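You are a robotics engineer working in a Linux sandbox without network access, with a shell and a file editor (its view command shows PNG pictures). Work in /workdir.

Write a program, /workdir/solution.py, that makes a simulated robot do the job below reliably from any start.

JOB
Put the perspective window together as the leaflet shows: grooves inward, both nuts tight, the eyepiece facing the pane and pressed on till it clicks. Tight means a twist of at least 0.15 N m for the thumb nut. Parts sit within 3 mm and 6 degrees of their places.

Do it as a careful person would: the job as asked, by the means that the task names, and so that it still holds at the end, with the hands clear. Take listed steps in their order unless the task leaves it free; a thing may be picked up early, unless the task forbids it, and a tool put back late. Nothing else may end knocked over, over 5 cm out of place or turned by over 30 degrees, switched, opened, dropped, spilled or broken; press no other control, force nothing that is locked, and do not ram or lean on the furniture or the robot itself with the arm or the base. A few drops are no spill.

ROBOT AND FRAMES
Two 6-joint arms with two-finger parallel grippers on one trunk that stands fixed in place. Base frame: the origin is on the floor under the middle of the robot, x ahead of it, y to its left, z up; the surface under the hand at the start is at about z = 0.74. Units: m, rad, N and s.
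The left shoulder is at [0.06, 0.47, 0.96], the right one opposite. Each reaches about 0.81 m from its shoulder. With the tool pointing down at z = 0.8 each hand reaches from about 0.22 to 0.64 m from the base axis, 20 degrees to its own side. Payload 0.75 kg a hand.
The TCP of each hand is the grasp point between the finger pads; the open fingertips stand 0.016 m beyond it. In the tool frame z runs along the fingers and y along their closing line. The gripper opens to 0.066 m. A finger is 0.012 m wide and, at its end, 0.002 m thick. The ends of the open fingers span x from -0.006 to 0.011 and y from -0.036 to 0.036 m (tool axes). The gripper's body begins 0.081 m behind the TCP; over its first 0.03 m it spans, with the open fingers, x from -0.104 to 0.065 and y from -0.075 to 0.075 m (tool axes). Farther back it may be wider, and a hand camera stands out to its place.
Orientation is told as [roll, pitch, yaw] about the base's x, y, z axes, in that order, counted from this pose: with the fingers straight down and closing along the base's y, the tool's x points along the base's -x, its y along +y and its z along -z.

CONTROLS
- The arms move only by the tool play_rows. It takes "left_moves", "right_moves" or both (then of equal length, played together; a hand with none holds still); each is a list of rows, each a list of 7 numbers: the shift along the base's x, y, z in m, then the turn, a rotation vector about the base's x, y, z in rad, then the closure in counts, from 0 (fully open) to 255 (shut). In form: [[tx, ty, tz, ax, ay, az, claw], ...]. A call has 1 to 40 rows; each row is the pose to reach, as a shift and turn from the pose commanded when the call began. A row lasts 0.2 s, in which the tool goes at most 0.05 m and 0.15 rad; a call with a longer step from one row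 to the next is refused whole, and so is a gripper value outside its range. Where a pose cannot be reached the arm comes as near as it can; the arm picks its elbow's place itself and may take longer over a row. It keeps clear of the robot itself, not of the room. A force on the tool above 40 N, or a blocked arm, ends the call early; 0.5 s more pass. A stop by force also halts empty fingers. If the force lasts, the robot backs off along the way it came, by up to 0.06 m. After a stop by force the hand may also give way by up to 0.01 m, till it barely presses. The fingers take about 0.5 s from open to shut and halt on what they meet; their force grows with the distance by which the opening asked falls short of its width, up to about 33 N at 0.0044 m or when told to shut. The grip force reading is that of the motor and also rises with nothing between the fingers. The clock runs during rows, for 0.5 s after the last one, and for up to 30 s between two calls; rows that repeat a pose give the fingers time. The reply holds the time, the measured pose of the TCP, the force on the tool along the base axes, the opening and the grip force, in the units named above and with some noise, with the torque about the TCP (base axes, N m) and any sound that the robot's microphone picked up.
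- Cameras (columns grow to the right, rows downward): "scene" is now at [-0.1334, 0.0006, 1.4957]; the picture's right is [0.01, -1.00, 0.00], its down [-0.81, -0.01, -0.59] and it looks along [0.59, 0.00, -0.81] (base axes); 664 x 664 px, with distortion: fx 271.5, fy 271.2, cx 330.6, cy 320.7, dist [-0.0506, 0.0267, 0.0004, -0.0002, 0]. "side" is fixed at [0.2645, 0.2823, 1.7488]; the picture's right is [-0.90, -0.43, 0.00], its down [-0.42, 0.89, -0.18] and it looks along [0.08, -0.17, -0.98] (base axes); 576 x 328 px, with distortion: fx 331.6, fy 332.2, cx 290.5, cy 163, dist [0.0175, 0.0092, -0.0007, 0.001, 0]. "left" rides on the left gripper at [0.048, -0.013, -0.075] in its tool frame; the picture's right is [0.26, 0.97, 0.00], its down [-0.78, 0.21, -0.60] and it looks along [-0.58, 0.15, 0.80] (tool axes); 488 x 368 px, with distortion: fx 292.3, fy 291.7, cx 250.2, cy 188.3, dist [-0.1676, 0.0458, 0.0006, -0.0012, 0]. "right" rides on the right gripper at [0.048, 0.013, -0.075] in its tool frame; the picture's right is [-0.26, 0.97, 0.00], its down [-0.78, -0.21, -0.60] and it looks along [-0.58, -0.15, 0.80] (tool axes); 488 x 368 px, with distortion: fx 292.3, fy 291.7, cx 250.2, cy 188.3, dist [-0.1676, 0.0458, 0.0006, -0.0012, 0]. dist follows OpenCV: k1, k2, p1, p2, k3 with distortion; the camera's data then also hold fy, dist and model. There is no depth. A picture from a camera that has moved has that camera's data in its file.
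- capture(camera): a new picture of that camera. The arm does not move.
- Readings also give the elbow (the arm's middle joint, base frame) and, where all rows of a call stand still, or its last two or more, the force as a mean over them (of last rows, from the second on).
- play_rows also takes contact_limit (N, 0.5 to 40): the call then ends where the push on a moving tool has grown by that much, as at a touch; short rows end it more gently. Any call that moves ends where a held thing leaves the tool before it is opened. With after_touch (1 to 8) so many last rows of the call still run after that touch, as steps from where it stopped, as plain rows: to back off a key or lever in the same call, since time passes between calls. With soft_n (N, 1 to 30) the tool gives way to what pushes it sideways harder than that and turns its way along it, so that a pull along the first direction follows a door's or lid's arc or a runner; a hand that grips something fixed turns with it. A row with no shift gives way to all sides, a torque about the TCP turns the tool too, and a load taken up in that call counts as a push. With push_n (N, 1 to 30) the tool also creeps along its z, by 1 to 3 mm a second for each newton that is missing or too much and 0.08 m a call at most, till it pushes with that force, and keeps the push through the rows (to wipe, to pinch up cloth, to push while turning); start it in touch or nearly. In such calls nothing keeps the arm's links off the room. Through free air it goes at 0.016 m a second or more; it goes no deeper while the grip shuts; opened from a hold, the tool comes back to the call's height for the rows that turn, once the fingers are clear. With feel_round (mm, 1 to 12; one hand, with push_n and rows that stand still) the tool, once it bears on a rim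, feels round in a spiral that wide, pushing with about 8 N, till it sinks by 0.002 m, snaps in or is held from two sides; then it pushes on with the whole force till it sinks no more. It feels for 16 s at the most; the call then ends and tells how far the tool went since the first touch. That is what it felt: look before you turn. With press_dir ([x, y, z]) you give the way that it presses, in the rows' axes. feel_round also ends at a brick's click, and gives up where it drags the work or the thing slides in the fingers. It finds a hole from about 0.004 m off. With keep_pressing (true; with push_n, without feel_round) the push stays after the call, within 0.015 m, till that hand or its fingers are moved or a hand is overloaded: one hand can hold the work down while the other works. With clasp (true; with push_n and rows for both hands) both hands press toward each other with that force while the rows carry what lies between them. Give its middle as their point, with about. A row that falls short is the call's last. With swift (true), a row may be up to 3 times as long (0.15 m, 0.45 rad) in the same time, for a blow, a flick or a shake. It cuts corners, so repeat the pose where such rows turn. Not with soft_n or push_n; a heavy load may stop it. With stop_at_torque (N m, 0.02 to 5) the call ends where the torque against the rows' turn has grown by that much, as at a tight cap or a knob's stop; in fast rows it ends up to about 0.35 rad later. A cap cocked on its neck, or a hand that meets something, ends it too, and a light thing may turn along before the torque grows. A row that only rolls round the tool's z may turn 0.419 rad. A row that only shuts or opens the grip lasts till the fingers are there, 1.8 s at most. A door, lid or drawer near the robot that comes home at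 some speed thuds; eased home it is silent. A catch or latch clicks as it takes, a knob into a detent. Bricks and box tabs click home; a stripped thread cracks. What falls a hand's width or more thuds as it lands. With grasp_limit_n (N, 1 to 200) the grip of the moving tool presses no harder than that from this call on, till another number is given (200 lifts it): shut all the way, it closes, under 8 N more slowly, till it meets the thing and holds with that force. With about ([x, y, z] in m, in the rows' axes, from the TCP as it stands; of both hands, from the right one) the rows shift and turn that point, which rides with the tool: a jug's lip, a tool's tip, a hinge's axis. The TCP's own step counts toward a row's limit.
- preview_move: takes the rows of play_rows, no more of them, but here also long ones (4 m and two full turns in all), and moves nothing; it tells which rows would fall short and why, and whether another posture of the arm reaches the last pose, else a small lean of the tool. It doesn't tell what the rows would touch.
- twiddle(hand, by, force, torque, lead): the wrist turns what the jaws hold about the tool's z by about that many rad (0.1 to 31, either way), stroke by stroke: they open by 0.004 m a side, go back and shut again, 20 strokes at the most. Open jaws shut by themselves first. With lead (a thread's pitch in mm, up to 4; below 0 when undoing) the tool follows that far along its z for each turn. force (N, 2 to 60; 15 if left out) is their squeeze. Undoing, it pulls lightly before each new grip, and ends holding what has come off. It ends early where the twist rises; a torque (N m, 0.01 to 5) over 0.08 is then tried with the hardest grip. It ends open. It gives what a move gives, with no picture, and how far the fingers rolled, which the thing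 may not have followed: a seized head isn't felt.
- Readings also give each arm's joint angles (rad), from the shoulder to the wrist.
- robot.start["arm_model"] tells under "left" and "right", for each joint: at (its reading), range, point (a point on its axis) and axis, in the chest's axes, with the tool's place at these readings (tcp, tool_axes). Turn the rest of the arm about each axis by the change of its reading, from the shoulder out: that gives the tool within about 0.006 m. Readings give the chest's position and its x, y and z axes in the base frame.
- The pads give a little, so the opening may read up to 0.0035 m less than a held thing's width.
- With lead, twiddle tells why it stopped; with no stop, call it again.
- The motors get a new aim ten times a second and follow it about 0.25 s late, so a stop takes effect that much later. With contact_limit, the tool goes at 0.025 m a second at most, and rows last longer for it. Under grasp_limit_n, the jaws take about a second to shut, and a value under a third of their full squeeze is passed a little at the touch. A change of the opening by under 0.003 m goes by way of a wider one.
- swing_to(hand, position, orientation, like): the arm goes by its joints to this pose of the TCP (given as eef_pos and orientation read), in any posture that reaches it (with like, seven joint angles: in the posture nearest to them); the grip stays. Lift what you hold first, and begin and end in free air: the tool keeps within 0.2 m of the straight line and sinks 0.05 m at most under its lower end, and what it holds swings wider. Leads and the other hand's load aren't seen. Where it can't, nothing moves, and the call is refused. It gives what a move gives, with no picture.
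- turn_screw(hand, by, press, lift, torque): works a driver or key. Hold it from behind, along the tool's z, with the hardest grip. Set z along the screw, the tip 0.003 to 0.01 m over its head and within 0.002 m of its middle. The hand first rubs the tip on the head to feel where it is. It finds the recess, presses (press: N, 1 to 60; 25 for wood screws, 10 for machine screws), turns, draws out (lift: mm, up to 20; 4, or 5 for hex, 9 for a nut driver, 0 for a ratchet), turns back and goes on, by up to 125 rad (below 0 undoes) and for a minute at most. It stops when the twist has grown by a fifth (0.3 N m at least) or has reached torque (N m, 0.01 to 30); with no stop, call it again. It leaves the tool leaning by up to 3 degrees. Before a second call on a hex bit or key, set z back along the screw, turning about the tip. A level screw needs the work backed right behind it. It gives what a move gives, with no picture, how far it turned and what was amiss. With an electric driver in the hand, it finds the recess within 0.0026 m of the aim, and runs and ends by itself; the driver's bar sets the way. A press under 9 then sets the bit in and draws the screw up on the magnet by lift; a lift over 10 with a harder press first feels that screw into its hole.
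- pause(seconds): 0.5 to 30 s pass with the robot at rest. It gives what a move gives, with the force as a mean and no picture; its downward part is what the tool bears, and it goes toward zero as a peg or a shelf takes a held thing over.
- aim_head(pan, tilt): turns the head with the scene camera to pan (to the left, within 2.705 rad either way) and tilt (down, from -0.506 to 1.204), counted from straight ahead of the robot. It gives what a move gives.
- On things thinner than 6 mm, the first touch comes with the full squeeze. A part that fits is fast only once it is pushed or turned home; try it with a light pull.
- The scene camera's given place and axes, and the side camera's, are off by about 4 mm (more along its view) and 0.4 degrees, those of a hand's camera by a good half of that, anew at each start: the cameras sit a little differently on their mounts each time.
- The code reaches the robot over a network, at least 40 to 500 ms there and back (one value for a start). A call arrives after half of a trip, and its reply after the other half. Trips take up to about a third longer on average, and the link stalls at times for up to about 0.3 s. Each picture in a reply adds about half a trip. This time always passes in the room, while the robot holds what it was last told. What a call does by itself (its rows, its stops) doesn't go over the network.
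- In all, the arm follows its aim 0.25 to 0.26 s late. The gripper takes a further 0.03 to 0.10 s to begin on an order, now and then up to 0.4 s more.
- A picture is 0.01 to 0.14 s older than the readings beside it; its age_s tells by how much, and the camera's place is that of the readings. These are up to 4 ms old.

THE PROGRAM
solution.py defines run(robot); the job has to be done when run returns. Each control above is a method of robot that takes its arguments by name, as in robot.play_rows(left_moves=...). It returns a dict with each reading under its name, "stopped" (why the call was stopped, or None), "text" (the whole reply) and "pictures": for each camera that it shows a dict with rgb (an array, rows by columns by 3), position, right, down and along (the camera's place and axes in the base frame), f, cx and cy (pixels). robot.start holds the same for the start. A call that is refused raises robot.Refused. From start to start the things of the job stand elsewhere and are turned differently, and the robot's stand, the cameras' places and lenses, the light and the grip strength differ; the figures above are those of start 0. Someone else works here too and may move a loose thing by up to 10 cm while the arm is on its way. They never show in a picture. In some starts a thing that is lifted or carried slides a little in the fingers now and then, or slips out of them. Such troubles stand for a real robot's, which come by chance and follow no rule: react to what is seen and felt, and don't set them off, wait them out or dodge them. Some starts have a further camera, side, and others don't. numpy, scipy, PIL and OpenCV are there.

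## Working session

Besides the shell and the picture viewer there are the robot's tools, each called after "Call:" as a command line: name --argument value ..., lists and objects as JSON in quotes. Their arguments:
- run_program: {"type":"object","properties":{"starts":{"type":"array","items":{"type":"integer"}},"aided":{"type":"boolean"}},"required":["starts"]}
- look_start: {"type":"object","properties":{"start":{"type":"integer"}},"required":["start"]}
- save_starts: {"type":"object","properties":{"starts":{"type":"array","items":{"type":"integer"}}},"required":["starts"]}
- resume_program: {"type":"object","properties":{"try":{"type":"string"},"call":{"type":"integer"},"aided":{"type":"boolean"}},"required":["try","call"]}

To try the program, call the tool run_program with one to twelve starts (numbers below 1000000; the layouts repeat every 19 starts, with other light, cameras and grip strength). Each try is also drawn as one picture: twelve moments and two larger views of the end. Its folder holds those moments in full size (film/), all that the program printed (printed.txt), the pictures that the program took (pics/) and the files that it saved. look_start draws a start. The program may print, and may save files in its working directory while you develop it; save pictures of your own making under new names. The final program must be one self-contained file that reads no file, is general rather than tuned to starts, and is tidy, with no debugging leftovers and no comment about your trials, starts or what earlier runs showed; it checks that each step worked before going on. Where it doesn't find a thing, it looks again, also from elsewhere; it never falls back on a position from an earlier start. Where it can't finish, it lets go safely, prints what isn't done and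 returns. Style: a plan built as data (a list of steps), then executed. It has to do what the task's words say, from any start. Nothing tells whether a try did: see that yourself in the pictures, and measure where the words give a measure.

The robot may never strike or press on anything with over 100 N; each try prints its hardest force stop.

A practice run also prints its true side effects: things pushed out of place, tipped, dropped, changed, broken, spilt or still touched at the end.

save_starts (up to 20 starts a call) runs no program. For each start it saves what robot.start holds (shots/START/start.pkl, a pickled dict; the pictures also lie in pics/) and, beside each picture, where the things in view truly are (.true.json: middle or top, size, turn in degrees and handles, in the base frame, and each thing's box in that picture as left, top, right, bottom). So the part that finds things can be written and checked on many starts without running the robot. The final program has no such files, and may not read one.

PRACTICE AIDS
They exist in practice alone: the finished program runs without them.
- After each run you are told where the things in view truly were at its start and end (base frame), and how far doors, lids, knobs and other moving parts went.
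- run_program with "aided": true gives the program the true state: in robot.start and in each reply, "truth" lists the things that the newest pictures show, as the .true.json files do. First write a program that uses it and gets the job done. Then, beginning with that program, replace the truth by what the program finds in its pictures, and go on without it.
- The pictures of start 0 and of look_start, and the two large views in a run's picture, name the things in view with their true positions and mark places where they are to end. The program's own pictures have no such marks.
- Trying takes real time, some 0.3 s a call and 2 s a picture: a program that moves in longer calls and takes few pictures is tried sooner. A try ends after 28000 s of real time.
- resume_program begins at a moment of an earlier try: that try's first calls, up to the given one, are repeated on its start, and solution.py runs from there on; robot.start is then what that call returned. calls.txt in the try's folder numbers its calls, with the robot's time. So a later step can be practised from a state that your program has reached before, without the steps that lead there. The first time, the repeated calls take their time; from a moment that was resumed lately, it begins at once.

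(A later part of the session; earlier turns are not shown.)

```bash
cd /workdir && ls && wc -l src/*.py
```

```text
bak
dev
pics
runs
shots
solution.py
src
start0
   130 src/01_geometry.py
    68 src/02_kinematics.py
   126 src/03_shape.py
   113 src/04_parts.py
   133 src/05_view.py
   227 src/06_world.py
   192 src/07_arm.py
   115 src/08_search.py
   251 src/09_job.py
   192 src/10_hands.py
   283 src/11_fitting.py
   244 src/12_layout.py
   141 src/13_plan.py
  2215 total
```

```bash
cd /workdir && cat src/07_arm.py
```

```text
# ---------------------------------------------------------------- moving

STICTION = np.array([0.0055, 0.014, 0.006, 0.003, 0.004, 0.007])
STIFFNESS = np.array([45.0, 210.0, 225.0, 14.0, 40.0, 12.0])
DITHER = (0, -1.5, 1.25, -1.0, 0.75, -0.5, 0.25, 0, 0)  # the first and widest swing goes upward
FREE = np.zeros(3)


class Arm:
    """Drives one arm to true poses, against the sag, give and friction of its joints."""

    def __init__(self, job, side):
        self.job, self.side, self.world = job, side, job.world
        self.claw, self.aim, self.trim = 0, None, np.zeros(6)
        self.adrift = True  # the pose last commanded is known only roughly

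    @property
    def joints(self):
        return self.world.readings[self.side] + self.world.offsets(self.side)

    @property
    def tool(self):
        return self.world.where(self.side)

    @property
    def width(self):
        return self.world.widths[self.side]

    def sag(self, q):
        elbow, wrist, tool, _ = chain(self.side, q)
        levers = np.diff([SHOULDER[self.side], elbow, wrist, tool[:3, 3]], axis=0) @ [np.cos(q[0]), np.sin(q[0]), 0]
        return np.array([0, levers @ [0.055, 0.027, 0.015], levers @ [0, 0.036, 0.015], 0, levers[2] * 0.015, 0])

    def aim_for(self, q):
        return q - self.world.offsets(self.side) - self.sag(q) + self.trim

    def give(self, q, force, point):
        """How far the joints must be led for a point of the tool to push with a force."""
        lever = apply(forward(self.side, q), point)
        return joint_twists(self.side, q).T @ np.r_[force, np.cross(lever, force)] / STIFFNESS

    def relax(self):
        """Commands the pose in which the arm is, so that the command is known and nothing is pushed."""
        job, self.aim = self.job, self.aim_for(self.joints)
        m = forward(self.side, self.aim)
        angles = Rotation.from_matrix(m[:3, :3] @ FINGERS_DOWN).as_euler('xyz')
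        try:
            job.call('swing_to', hand=self.side, position=m[:3, 3].tolist(), orientation=angles.tolist(),
                     like=list(job.reply[self.side + '_joint angles']))
            self.adrift = False
        except job.robot.Refused:
            self.adrift = True

    def rows(self, aims):
        start, self.aim, turn, rows = forward(self.side, self.aim), aims[-1], np.zeros(3), []
        for m in forward(self.side, np.array(aims)):
            short = rotvec(m[:3, :3] @ start[:3, :3].T)
            turn = min(short, short * (1 - 2 * np.pi / max(norm(short), 1e-9)), key=lambda v: norm(v - turn))
            rows.append([*map(float, m[:3, 3] - start[:3, 3]), *map(float, turn), self.claw])
        return rows

    def roll(self, angle, step=0.4, **options):
        """Turns the last joint alone to an angle."""
        end = np.r_[self.aim[:5], angle]
        aims = np.linspace(self.aim, end, int(abs(angle - self.aim[5]) / step) + 2)[1:]
        reply = self.job.call('play_rows', **{self.side + '_moves': self.rows([*aims, end])}, **options)
        if reply['stopped']:
            self.relax()
        return reply

    def play(self, aims, claw=None, **options):
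        """Plays the aims as rows, one for each, or more where the step is too long for one."""
        self.claw = self.claw if claw is None else claw
        postures, last = [], self.aim
        for aim in aims:
            tools = forward(self.side, np.linspace(last, aim, 9))
            shift, turn = norm(np.diff(tools[:, :3, 3], axis=0)), norm(np.diff(tools[:, :3, :3], axis=0).reshape(8, 9))
            count = int(8 * max(shift.max() / 0.044, turn.max() / np.sqrt(2) / 0.135)) + 1
            postures += list(np.linspace(last, aim, count + 1)[1:])
            last = aim
        for first in range(0, len(postures), 40):
            reply = self.job.call('play_rows', **{self.side + '_moves': self.rows(postures[first:first + 40])}, **options)
            if reply['stopped'] or abs(self.aim_for(self.joints) - self.aim).max() > 0.25:
                self.relax()
                break
        return reply

    def lead(self, legs, point=(0, 0, 0), force=FREE):
        """Aims for legs of (tool pose, force, rows): each joint is led by its friction and by what the force takes."""
        last, q = self.tool, self.joints
        ahead, aims = self.aim - self.aim_for(q) - self.give(q, force, point), []
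        for target, push, count in legs:
            for share in np.arange(1, count + 1) / count:
                before, q = q, solve(self.side, blend(last, target, share))
                if slack(q) < -0.12:
                    raise Trouble('a move is out of reach')
                ahead = np.clip(ahead + 4 * (q - before), -STICTION, STICTION)
                aims.append(self.aim_for(q) + ahead + self.give(q, force + (push - force) * share, point))
            last, force = target, push
        return aims

    def work(self, legs, point=(0, 0, 0), force=FREE, **options):
        aims = self.lead(legs, point, force)
        return self.play(aims + aims[-1:], **options)

    def glide(self, target, step=0.01, **options):
        way = between(self.tool, target)
        return self.work([(target, FREE, int(max(norm(way[:3]), 0.2 * norm(way[3:])) / step) + 2)], **options)

    def rise(self, height):
        heights = np.linspace(0, height, int(height / 0.005) + 3)[1:]
        return self.work([(forward(self.side, self.lifted(self.joints, h, -0.1)), FREE, 1) for h in heights])

    def miss(self, target, point):
        """How far a point of the tool is from where it should be; its height counts for less."""
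        return norm((apply(self.tool, point) - apply(target, point)) * (1, 1, 0.6))

    def settle(self, target, within=0.001, point=(0, 0, 0), tries=5):
        """Shakes the friction out of the joints, and corrects till the point of the tool is where it should be."""
        q = solve(self.side, target)
        for attempt in range(tries):
            self.play([self.aim_for(q) + k * STICTION for k in DITHER])
            miss = self.miss(target, point)
            if miss < within * (1 + attempt / tries):
                break
            if miss > 0.01:
                self.relax()
                raise Trouble('the %s hand is held up' % self.side)
            if miss > 0.003 and attempt == 0:
                self.relax()
                continue
            trim = (self.trim + 0.4 * (q - self.joints)).clip(-0.04, 0.04)
            self.trim = trim / max(1, norm(between(target, forward(self.side, q + trim))[:3]) / 0.007)

    def lifted(self, q, height, least=0.0):
        """A posture with the tool higher up, drawn in toward the shoulder as far as reach asks."""
        tool = raised(forward(self.side, q), height)
        inward = np.array([-np.cos(q[0]), -np.sin(q[0]), 0])
        options = solve(self.side, np.array([pose(inward * d) @ tool for d in np.arange(0, 0.2, 0.01)]))
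        return options[np.argmax(slack(options) > least)]

    def route(self, goal, width=None, detours=100, slope=0.2):
        """Postures that lead to the goal without touching anything, with any load kept over the table; or None."""
        world, start = self.world, self.joints
        load, obstacles = world.load(self.side), world.obstacles()
        ends = forward(self.side, [start, goal])[:, :3, 3]
        room = world.clearance(self.side, [start, goal], width, load, obstacles)

        def free(a, b):
            postures = np.linspace(a, b, int(abs(a - b) @ [0.55, 0.55, 0.4, 0.25, 0.25, 0.1] / 0.02) + 2)
            places = forward(self.side, postures)[:, :3, 3]
            if load and inset(self.job.table, places).min() < min(0.04, inset(self.job.table, ends).min() - 0.01):
                return False
            need = np.minimum((room - 0.004 + slope * cdist(places, ends)).min(1), 0.04 if load else 0.025)
            return slack(b) > -0.1 and (world.clearance(self.side, postures, width, load, obstacles) > need).all()

        if free(start, goal):
            return [goal]
        heights = (0.03, 0.06, 0.1, 0.15, 0.2)
        outs = [start] + [q for q in (self.lifted(start, h) for h in heights) if free(start, q)]
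        ins = [goal] + [q for q in (self.lifted(goal, h) for h in heights) if free(goal, q)]
        for i, j in sorted(itertools.product(range(len(outs)), range(len(ins))), key=sum)[1:]:
            if free(outs[i], ins[j]):
                return [outs[i], ins[j], goal]
        rng = np.random.default_rng(0)
        for _ in range(detours):
            a, b = outs[rng.integers(len(outs))], ins[rng.integers(len(ins))]
            via = a + (b - a) * rng.random(6) + rng.normal((0, -0.45, 0.1, 0, 0, 0), (0.2, 0.3, 0.3, 0.1, 0.3, 0.3))
            via = via.clip(JOINT_LOW, JOINT_HIGH)
            if free(a, via) and free(via, b):
                return [a, via, b, goal]
        return None

    def travel(self, target, claw=0, tail=DITHER):
        """Goes to a pose by a free way. An empty hand opens wide, unless it is told otherwise."""
        goal, claw = solve(self.side, target), 255 if self.world.carried(self.side) else claw
        width = max(self.width, OPEN * (1 - claw / 255))
        route = slack(goal) > -0.05 and (self.route(goal, width) or self.route(goal, width, slope=0.04))
        if not route:
            raise Trouble('no free way for the %s arm' % self.side)
        self.trim *= 0.5
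        aims = [self.aim_for(q) for q in route]
        reply = self.play(aims + [aims[-1] + k * STICTION for k in tail], claw)
        if reply['stopped']:
            raise Trouble('the %s arm was stopped: %s' % (self.side, reply['stopped']))
        if self.adrift:
            self.relax()

    def grip(self, claw, **options):
        return self.play([self.aim] * 3, claw, **options)
```

```bash
cd /workdir && cat src/10_hands.py src/11_fitting.py
```

```text
# ---------------------------------------------------------------- taking hold

LEANS = np.arange(-0.9, 0.91, 0.15)


@dataclass
class Handling:
    """How a kind of part is held and put in."""
    height: float  # where it is pinched, above its foot
    depth: float  # and how far beyond the TCP
    widths: tuple  # its width between the fingers, from each side from which it can be pinched
    turns: int  # in how many turns it fits its seat
    lift: float  # how deep it stands in its holder
    entry: float  # how far above its seat it first touches
    corner: tuple = (0.0, 0.0)  # the corner of its foot that goes in first
    tilt: float = 0.0  # by how much that corner is tipped down
    push: float = 3.0  # the force that sends it home

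    @property
    def gape(self):
        return max(self.widths) + 0.024

    @property
    def corners(self):
        return np.unique([(a * self.corner[0], b * self.corner[1], 0.0) for a in (1, -1) for b in (1, -1)], axis=0)

    def holds(self):
        """Tool poses in the part's frame."""
        return np.array([pose((0, 0, self.height), tool_axes(yaw, lean)) @ pose((0, 0, -self.depth))
                         for yaw in yaw_of(turned(len(self.widths))) for lean in LEANS])


HANDLING = {'upright': Handling(0.108, 0.002, (0.020,) * 4, 1, 0.014, TENON, (0.0065, 0.0065), 0.16, 10),
            'pane': Handling(0.09, 0.004, (0.004,) * 2, 2, 0.020, 0.120, (0.0725, 0), 0.06),
            'rail': Handling(0.005, 0.006, (0.020,) * 2, 2, 0.0, 0.021),
            'nut': Handling(0.0115, 0.009, (0.025,) * 10, 10, 0.0, 0.011),
            'post': Handling(0.036, 0.005, (0.016,) * 4, 4, 0.0, TENON, (0.005, 0.005), 0.2, 10),
            'eyepiece': Handling(0.029, 0.008, (0.006, 0.028) * 2, 2, 0.0, 0.010, push=8)}
SEATS = {'first upright': ('upright', flat(-MORTISE_X, MORTISE_Y, BASE_TOP - TENON)),
         'second upright': ('upright', flat(MORTISE_X, MORTISE_Y, BASE_TOP - TENON, np.pi)),
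         'pane': ('pane', flat(0, MORTISE_Y, BASE_TOP)),
         'rail': ('rail', flat(0, MORTISE_Y, BASE_TOP - TENON + UPRIGHT_TOP)),
         'first nut': ('nut', flat(STUD_X - MORTISE_X, MORTISE_Y, BASE_TOP - TENON + UPRIGHT_TOP + RAIL_THICK)),
         'second nut': ('nut', flat(MORTISE_X - STUD_X, MORTISE_Y, BASE_TOP - TENON + UPRIGHT_TOP + RAIL_THICK)),
         'post': ('post', flat(0, SIGHT_Y, BASE_TOP - TENON)),
         'eyepiece': ('eyepiece', flat(0, SIGHT_Y, BASE_TOP - TENON + POST_TOP))}
PORTABLE = ('nut', 'post', 'eyepiece')
TURNING_HEIGHT = 0.0235  # of the TCP above the foot of a nut that it turns


def claw_for(width):
    return int(np.clip(255 * (1 - width / OPEN), 0, 255))


def hover_height(kind):
    """How far above its hold the hand is clear of the part."""
    return np.max(SHAPES[kind].boxes, (0, 1))[2] - HANDLING[kind].height + 0.035


def hand_gaps(tools, width, obstacles, floor=TABLE):
    """For each tool pose, the least gap between the hand and the floor under it or an obstacle."""
    balls = hand_balls(width)
    centres = apply_each(tools, balls[:, :3])
    gaps = centres[..., 2] - floor
    for shape, m in obstacles:
        near = norm(tools[..., :3, 3] - m[:3, 3]) < np.abs(shape.boxes).max() * 1.8 + 0.2
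        gaps[near] = np.minimum(gaps[near], shape.distance(apply(inv(m), centres[near])))
    return (gaps - balls[:, 3]).min(-1)


def reach_costs(side, tools, heights):
    return np.max([strain(solve(side, raised(tools, h))) for h in heights], 0)


def neighbour_costs(world, name, tools):
    """A cost for how near the hand comes, open and shut, to things that have nothing to do with a part."""
    how = HANDLING[world.things[name].kind]
    others = world.obstacles([t.name for t in world.known() if world.root(t.name) == world.root(name)])
    gaps = np.min([hand_gaps(raised(tools, h), width, others, 0) for h in (0, 0.025) for width in (how.gape, min(how.widths))], 0)
    return np.where(gaps > 0.001, 200 * (0.012 - gaps).clip(0), np.inf)


def taking_costs(job, name, side):
    """The cost of each hold for taking a part up."""
    world, thing = job.world, job.world.things[name]
    how = HANDLING[thing.kind]
    if thing.parent in SIDES:
        return np.zeros(len(how.holds))
    tools = world.where(name) @ how.holds
    costs = 0.5 * reach_costs(side, tools, (0, hover_height(thing.kind))) + 0.7 * (1 + tools[..., 2, 2])
    costs += 30 * np.repeat(np.subtract(how.widths, min(how.widths)), len(LEANS))
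    some = np.isfinite(costs)
    gaps = np.min([hand_gaps(raised(tools[some], h), how.gape, world.obstacles([name])) for h in (0, 0.025)], 0)
    costs[some] += np.where(gaps > -0.001, neighbour_costs(world, name, tools[some]), np.inf)
    return costs


def tipped(corner, tilt):
    """The turn about a corner of a part's foot that makes it the lowest one."""
    return pose(corner, rot(np.cross(UP, corner) / max(norm(corner), 1e-9) * tilt)) @ pose(-corner)


@functools.cache
def crowding(seat):
    """For each turn and hold, a cost for how near the hand comes to what has been built by then."""
    (kind, place), home = SEATS[seat], flat(0, 0, TABLE)
    how, built = HANDLING[kind], [('base', np.eye(4)), *list(SEATS.values())[:list(SEATS).index(seat)]]

    def gaps(part, heights):
        tools = (home @ place @ turned(how.turns) @ part)[:, None] @ how.holds
        return np.min([hand_gaps(raised(tools, h), how.gape, [(SHAPES[k], home @ m) for k, m in built]) for h in heights], 0)

    way_in = how.entry + np.array([0, 0.02, 0.04])
    least = np.minimum(gaps(np.eye(4), [0, *way_in]), np.max([gaps(tipped(c, how.tilt), way_in) for c in how.corners], 0))
    return np.where(least > -0.001, 40 * (min(least.max(), 0.012) - least).clip(0), np.inf)


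def seating_costs(seat, side, bases):
    """The cost of each turn and hold (last two axes) for putting a part in, with the base at each pose."""
    kind, place = SEATS[seat]
    how = HANDLING[kind]
    tools = (place @ turned(how.turns))[:, None] @ how.holds
    lean = 1 + tools[..., 2, 2]
    costs, usable = np.zeros(bases.shape[:-2] + lean.shape) + lean + crowding(seat), np.isfinite(crowding(seat))
    costs[..., usable] += reach_costs(side, bases[..., None, :, :] @ tools[usable], (0, how.entry + 0.015))
    return costs


def turning_costs(seat, side, bases):
    """The cost of turning a nut on its stud, for which the hand has to stand upright over it."""
    return reach_costs(side, bases @ pose(SEATS[seat][1][:3, 3] + TURNING_HEIGHT * UP, FINGERS_DOWN), (-0.003, 0.021))


def loose_parts(job, kind):
    return [t.name for t in job.world.known() if t.kind == kind and t.name not in job.fitted.values()]


def pick(job, name, side, hold):
    world, arm, thing = job.world, job.arms[side], job.world.things[name]
    how, before, rest = HANDLING[thing.kind], world.where(name), thing.parent
    job.go(side, raised(before @ hold, hover_height(thing.kind)), claw_for(how.gape))
    seen = job.look(side, name if rest is None else None)
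    if name not in seen and rest not in seen:
        raise Trouble('the %s is not recognised from above' % name)
    if norm(between(before, world.where(name))[3:]) > 0.3:
        raise Trouble('the %s is turned otherwise than it seemed' % name)
    arm.glide(raised(world.where(name) @ hold, 0.002))
    arm.settle(world.where(name) @ hold, 0.0012)
    arm.grip(255, grasp_limit_n=200)
    if not holding(arm, thing.kind):
        raise Trouble('the fingers did not close on the %s' % name)
    world.unsettle(name, arm.tool, (0.0007, 0.002, 0.0005, 0.02, 0.01, 0.03))
    world.hand_over(name, side)
    # Flat pads put a part midway between them and square to them.
    world.fuse(lambda: world.relative(world.frame(name), world.frame(side)), hold,
               np.diag(1 / np.square([1, 0.0005, 1, 0.01, 10, 10 if thing.kind == 'nut' else 0.01])))
    if rest:
        world.loosen(world.root(rest), (0.002, 0.002, 0, 0, 0, 0.02))
    arm.rise(0.025 + (how.entry if rest == 'base' else how.lift))
    job.look(side)
    keep_hold(job, name)


def holding(arm, kind):
    return any(abs(arm.width - width + 0.001) < min(0.003, width / 2) for width in HANDLING[kind].widths)


def keep_hold(job, name):
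    thing = job.world.things[name]
    if not holding(job.arms[thing.parent], thing.kind):
        job.world.lose(name)
        raise Trouble('the %s has slipped out of the fingers' % name)


def set_down(job, name, place):
    world, thing = job.world, job.world.things[name]
    arm, how = job.arms[thing.parent], HANDLING[thing.kind]

    def tool_at(height):
        return raised(place, height) @ inv(world.where(name)) @ arm.tool

    job.go(arm.side, tool_at(0.025))
    keep_hold(job, name)
    job.look(arm.side)
    arm.work([(tool_at(0.004), FREE, 4), (tool_at(-0.001), -1.5 * UP, 5)])
    arm.grip(claw_for(how.gape))
    m = world.where(name)
    world.put(name, None, flat(*m[:2, 3], TABLE, yaw_of(m)), (0.002, 0.002, 0.0002, 0.002, 0.002, 0.05))
    arm.rise(hover_height(thing.kind))


# ---------------------------------------------------------------- putting in

STROKE = 2.5  # the last joint swings this far to either side
THREAD = 0.006  # a nut takes the thread this far above its seat
PITCH = 0.001
HOVER = 0.0045
BACK = 0.004  # the leading corner is set in this far from the wall
SNUG, TIGHT = 0.15, 0.18  # the twists that end a long stroke and a short one
SEATED = (0.0006, 0.0006, 0.003, 0.02, 0.02, 0.03)


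class Fitting:
    """Leads a held part into its seat. Poses of the part are given in the seat's frame."""

    def __init__(self, job, name, seat, home, corner):
        self.job, self.world, self.name, self.seat, self.home = job, job.world, name, seat, home
        thing = self.world.things[name]
        self.arm, self.kind, self.how = job.arms[thing.parent], thing.kind, HANDLING[thing.kind]
        self.ends = np.outer((1, -1), (STUD_SPREAD * (thing.kind in ('pane', 'rail')), 0, 0))
        self.force, self.drift, self.clicks = FREE, np.zeros(3), job.clicks
        self.corner, self.way = corner, corner / max(norm(corner), 1e-9)

    @property
    def clicked(self):
        return self.kind == 'eyepiece' and self.job.clicks > self.clicks

    @property
    def frame(self):
        return self.world.where('base') @ self.home

    @property
    def place(self):
        """Where the leading corner is, from where it belongs."""
        return apply(inv(self.frame) @ self.world.where(self.name), self.corner) - self.corner

    @property
    def point(self):
        return apply(inv(self.arm.tool) @ self.world.where(self.name), self.corner)

    def effort(self):
        """How awkward this way in is for the arm."""
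        arm = self.arm
        postures = solve(arm.side, np.array([self.over(0.03), self.over(0), self.tool_at(FREE)]))
        gap = self.world.clearance(arm.side, postures, load=(), other=()).min()
        return (min(strain(postures[1:]).max(), 9) - 30 * min(slack(postures[1:]).min(), 0)
                + 0.15 * abs(postures[0] - arm.joints).max() + 100 * max(0.012 - gap, 0) + 20 * (gap < -0.002))

    def tool_at(self, place, tilt=0.0):
        return self.frame @ pose(place) @ tipped(self.corner, tilt) @ inv(self.world.where(self.name)) @ self.arm.tool

    def over(self, gap):
        return self.tool_at((self.how.entry + gap) * UP - BACK * self.way, self.how.tilt)

    def move(self, place, tilt, force, rows):
        force = self.frame[:3, :3] @ force
        reply = self.arm.work([(self.tool_at(place, tilt), force, rows)], self.point, self.force)
        self.force = force
        print('     at', self.place * 1000, rel(self.job, self.name, self.home)[3:], reply.get('heard', ''))  # dev
        if reply['stopped']:
            raise Trouble('the %s would not go in: %s' % (self.name, reply['stopped']))

    def watch(self):
        """Looks at part and base from both hands, and from elsewhere if they do not show."""
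        job, arm, mate = self.job, self.arm, MATE[self.arm.side]
        keep_hold(job, self.name)
        seen = {**job.look(arm.side), **job.look(mate)}
        for enough in (0.001, 0.001, 0.0013, 0.0017):
            print(brief(seen, self.name, 'base'), self.place * 1000, rel(self.job, self.name, self.home)[3:], self.world.doubt('base', self.name) * 1000)  # dev
            if {self.name, 'base'} <= set(seen) and self.world.doubt('base', self.name)[:3].max() < enough:
                return
            ahead = solve(arm.side, np.array([arm.tool, self.over(0), self.tool_at(FREE)]))
            seen.update(job.inspect(mate, self.name, 'base', other=ahead, afresh=True))
        raise Trouble('the %s and the base are not seen well enough' % self.name)

    def approach(self):
        job, arm = self.job, self.arm
        job.go(arm.side, forward(arm.side, arm.lifted(solve(arm.side, self.over(0)), 0.03)))
        keep_hold(job, self.name)
        job.look(arm.side)
        ahead = solve(arm.side, np.array([arm.tool, self.over(0), self.tool_at(FREE)]))
        if self.name not in job.inspect(MATE[arm.side], self.name, 'base', other=ahead):
            self.watch()

    def hold_at(self, target, point):
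        """Settles a point of the tool at a target, which is worked out anew after each look."""
        for near in (0.0013, 0.0013, 0.002, 0.002, 0.003):
            self.arm.settle(target(), 0.0008, point)
            self.force = FREE
            self.watch()
            if self.arm.miss(target(), point) < near:
                return
        raise Trouble('the %s cannot be held over its place' % self.name)

    def line_up(self):
        self.arm.glide(self.over(HOVER + 0.004))
        self.hold_at(lambda: self.over(HOVER), self.point)

    def drop_in(self):
        """Lowers the part straight. Where it meets the rim it is lifted, and lowered again against its drift."""
        entry = self.how.entry
        for _ in range(5):
            self.move((entry - 0.001) * UP - self.drift, 0, -1.5 * UP, 6)
            self.drift = (self.drift + 0.6 * self.place * (1, 1, 0)).clip(-0.0025, 0.0025)
            for push in (2, 3.5):
                if self.place[2] > entry - 0.0035:
                    self.move((entry - 0.004) * UP, 0, -push * UP, 4)
            if self.place[2] < entry - 0.0028:
                return True
            self.move((entry + HOVER) * UP, 0, FREE, 5)
        return False

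    def tip_in(self):
        """Sets the leading corner in, slides it to the wall and brings the part upright."""
        how, mouth = self.how, self.how.entry * UP
        self.move(mouth - BACK * self.way - 0.001 * UP, how.tilt, -1.5 * UP, 6)
        for push in (0.3, 0.8, 1.2, 1.6, 2.0):
            if self.place[2] < how.entry - 0.003 and self.place @ self.way > -0.001:
                break
            self.move(mouth - 0.003 * UP, how.tilt, push * self.way - 2 * UP, 4)
        if self.place[2] > how.entry - 0.002:
            return False
        aside, depth = self.place * (1, 1, 0), 0.006
        if self.kind == 'pane':
            # The far corner has a groove of its own to find.
            aside, depth = 0.002 * self.way, 2 * how.corner[0] * how.tilt
            far = apply(inv(self.arm.tool) @ self.world.where(self.name), -self.corner)
            self.hold_at(lambda: self.tool_at(aside + mouth - (depth - 0.003) * UP, how.tilt), far)
            self.move(aside + mouth - (depth + 0.005) * UP, how.tilt, -1.5 * UP, 6)
            if not self.is_in():
                return False
            aside, depth = FREE, depth + 0.005
        self.move(aside + mouth - depth * UP, 0, -2 * UP, 10)
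        return True

    def is_in(self):
        self.touched()
        self.watch()
        ends = apply(inv(self.frame) @ self.world.where(self.name), self.ends)
        print('   ends', (ends - self.ends).ravel() * 1000)  # dev
        return ends[:, 2].max() < self.how.entry - 0.002 and norm((ends - self.ends)[:, :2]).max() < 0.006

    def touched(self):
        """The base is light, what stands on it has play, and the pads let the held part tip."""
        world = self.world
        world.loosen('base', (0.002, 0.002, 0, 0, 0, 0.015))
        world.unsettle(self.name, self.arm.tool, (0.0005, 0.0003, 0.0005, 0.015, 0.02, 0.005))
        for name in self.job.fitted.values():
            world.loosen(name, (0.0005, 0.0005, 0, 0.012, 0.012, 0.01))

    def back_off(self):
        self.arm.work([(raised(self.arm.tool, self.how.entry + 0.016 - self.place[2]), FREE, 8)], self.point, self.force)
        self.force = FREE
        self.touched()
        self.job.look(self.arm.side)

    def send_home(self):
        aside = self.place * (1, 1, 0)
        self.move(aside, 0, -2 * UP, 4 + int(self.how.entry / 0.005))
        for push in (self.how.push, 2 * self.how.push):
            self.move(aside, 0, -push * UP, 4)
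            if self.clicked if self.kind == 'eyepiece' else self.place[2] < 0.003:
                return self.move(self.place, 0, -min(push / 2, 3) * UP, 3)
        raise Trouble('the %s does not go home' % self.name)

    def enter(self):
        """Gets the part into the mouth of its seat; a nut slips over its stud as far as the thread."""
        for _ in range(5):
            self.line_up()
            sunk = self.tip_in() if self.how.tilt else self.drop_in()
            if sunk and (self.kind == 'nut' or self.clicked or self.is_in()):
                return
            self.back_off()
        raise Trouble('the %s does not enter' % self.name)

    def put_in(self):
        job, nut = self.job, self.kind == 'nut'
        self.approach()
        self.enter()
        if not nut:
            self.send_home()
        self.touched()
        home = raised(self.home, THREAD * nut)
        self.world.put(self.name, 'base', home, SEATED)
        job.proud[self.seat] = THREAD * nut
        if nut or self.clicked:
            # It is fast now, and must not be pulled at again whatever the pictures show.
            job.fitted[self.seat] = self.name
        self.arm.grip(claw_for(self.how.gape))
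        self.arm.rise(hover_height(self.kind))
        check_seat(job, self.name, home, MATE[self.arm.side], 0.004 if nut else 0.002)
        job.fitted[self.seat] = self.name


def check_seat(job, name, seat, side, proud):
    """Makes sure with the hands' cameras that a part sits in its place, or at most so much above it."""
    world, faults = job.world, 0
    for glance in range(5):
        world.put(name, 'base', seat, SEATED)
        if glance:
            job.park(MATE[side])
        seen = job.inspect(side, name, 'base', afresh=glance > 1) if glance else job.look(side)
        off = between(world.where('base') @ seat, world.where(name))
        print('   sits', brief(seen, name, 'base'), off * 1000, world.doubt('base', name) * 1000)  # dev
        if name in seen and world.doubt('base', name)[2] < 0.001:
            if norm(off[:2]) < 0.0025 and off[2] < proud and norm(off[3:]) < 0.08:
                return world.constrain('base', name, seat, (0.0004, 0.0004, 0.0004, 0.02, 0.02, 0.02))
            faults += 1
        if faults == 2:
            break
        side = MATE[side] if glance == 2 else side
    raise Trouble('the %s does not sit in its place' % name)


class Tightening:
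    """Turns a nut down stroke by stroke. The hand presses on it meanwhile, so that the base cannot turn along."""

    def __init__(self, job, seat):
        self.job, self.world, self.seat, self.name = job, job.world, seat, job.fitted[seat]
        self.arm = job.arms[min(SIDES, key=lambda side: turning_costs(seat, side, job.world.where('base')))]
        self.gape = claw_for(HANDLING['nut'].gape)

    @property
    def place(self):
        """Where the nut is on the base by now."""
        return raised(SEATS[self.seat][1], max(self.job.proud[self.seat], 0))

    @property
    def wound_back(self):
        q = solve(self.arm.side, pose(apply(self.world.where('base') @ self.place, TURNING_HEIGHT * UP), FINGERS_DOWN))
        return forward(self.arm.side, np.r_[q[:5], -STROKE])

    def come_down(self):
        job, side = self.job, self.arm.side
        self.world.put(self.name, 'base', self.place, SEATED)
        job.go(side, raised(self.wound_back, 0.018), self.gape)
        seen = {**job.look(side), **job.look(MATE[side])}
        if 'base' not in seen and 'base' not in job.inspect(MATE[side], 'base', side, afresh=True):
            raise Trouble('the base is not recognised from above')
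        self.arm.glide(raised(self.wound_back, 0.001))

    def stroke(self, angle, step, torque):
        """Tells whether the twist has risen by that torque; if so the hand is drawn back."""
        arm = self.arm
        if norm(self.wound_back[:3, 3] - arm.tool[:3, 3]) > 0.0018:
            arm.settle(self.wound_back, 0.0015, tries=3)
        arm.grip(255, grasp_limit_n=200)
        if not holding(arm, 'nut'):
            raise Trouble('the fingers did not close on the %s' % self.name)
        arm.relax()
        arm.work([(arm.tool, -10 * UP, 4)])
        begun = arm.joints[5]
        reply = arm.roll(arm.aim[5] + angle, step, stop_at_torque=torque)
        print('     stroke', torque, round(self.job.proud[self.seat] * 1000, 2), (arm.tool[:3, 3] - self.wound_back[:3, 3]) * 1000, round(arm.joints[5] - begun, 2), arm.width, reply[arm.side + '_torque'][2], reply[arm.side + '_force'][2], bool(reply['stopped']), reply.get('heard', ''))  # dev
        self.job.proud[self.seat] -= PITCH * (arm.joints[5] - begun) / (2 * np.pi)
        if not reply['stopped']:
            arm.relax()
            arm.grip(claw_for(0.038))
            arm.roll(-STROKE)
            return False
        arm.grip(self.gape)
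        arm.rise(0.025)
        self.world.loosen('base', (0.004, 0.004, 0, 0, 0, 0.05))
        if 'torque' not in reply['stopped']:
            raise Trouble('the hand was stopped at the %s' % self.name)
        return True


def tighten(job, seat):
    """Long strokes run the nut down till the twist rises; a short, slow one with a new grip has to confirm that."""
    work, snug = Tightening(job, seat), False
    work.come_down()
    for _ in range(24):
        short = snug or job.proud[seat] <= 0
        if work.stroke(0.9, 0.05, TIGHT) if short else work.stroke(2 * STROKE, 0.15, SNUG):
            if snug:
                return check_seat(job, work.name, SEATS[seat][1], MATE[work.arm.side], 0.0013)
            snug = True
            work.come_down()
        elif job.proud[seat] > PITCH / 2:
            snug = False
    raise Trouble('the %s does not get tight' % work.name)
```

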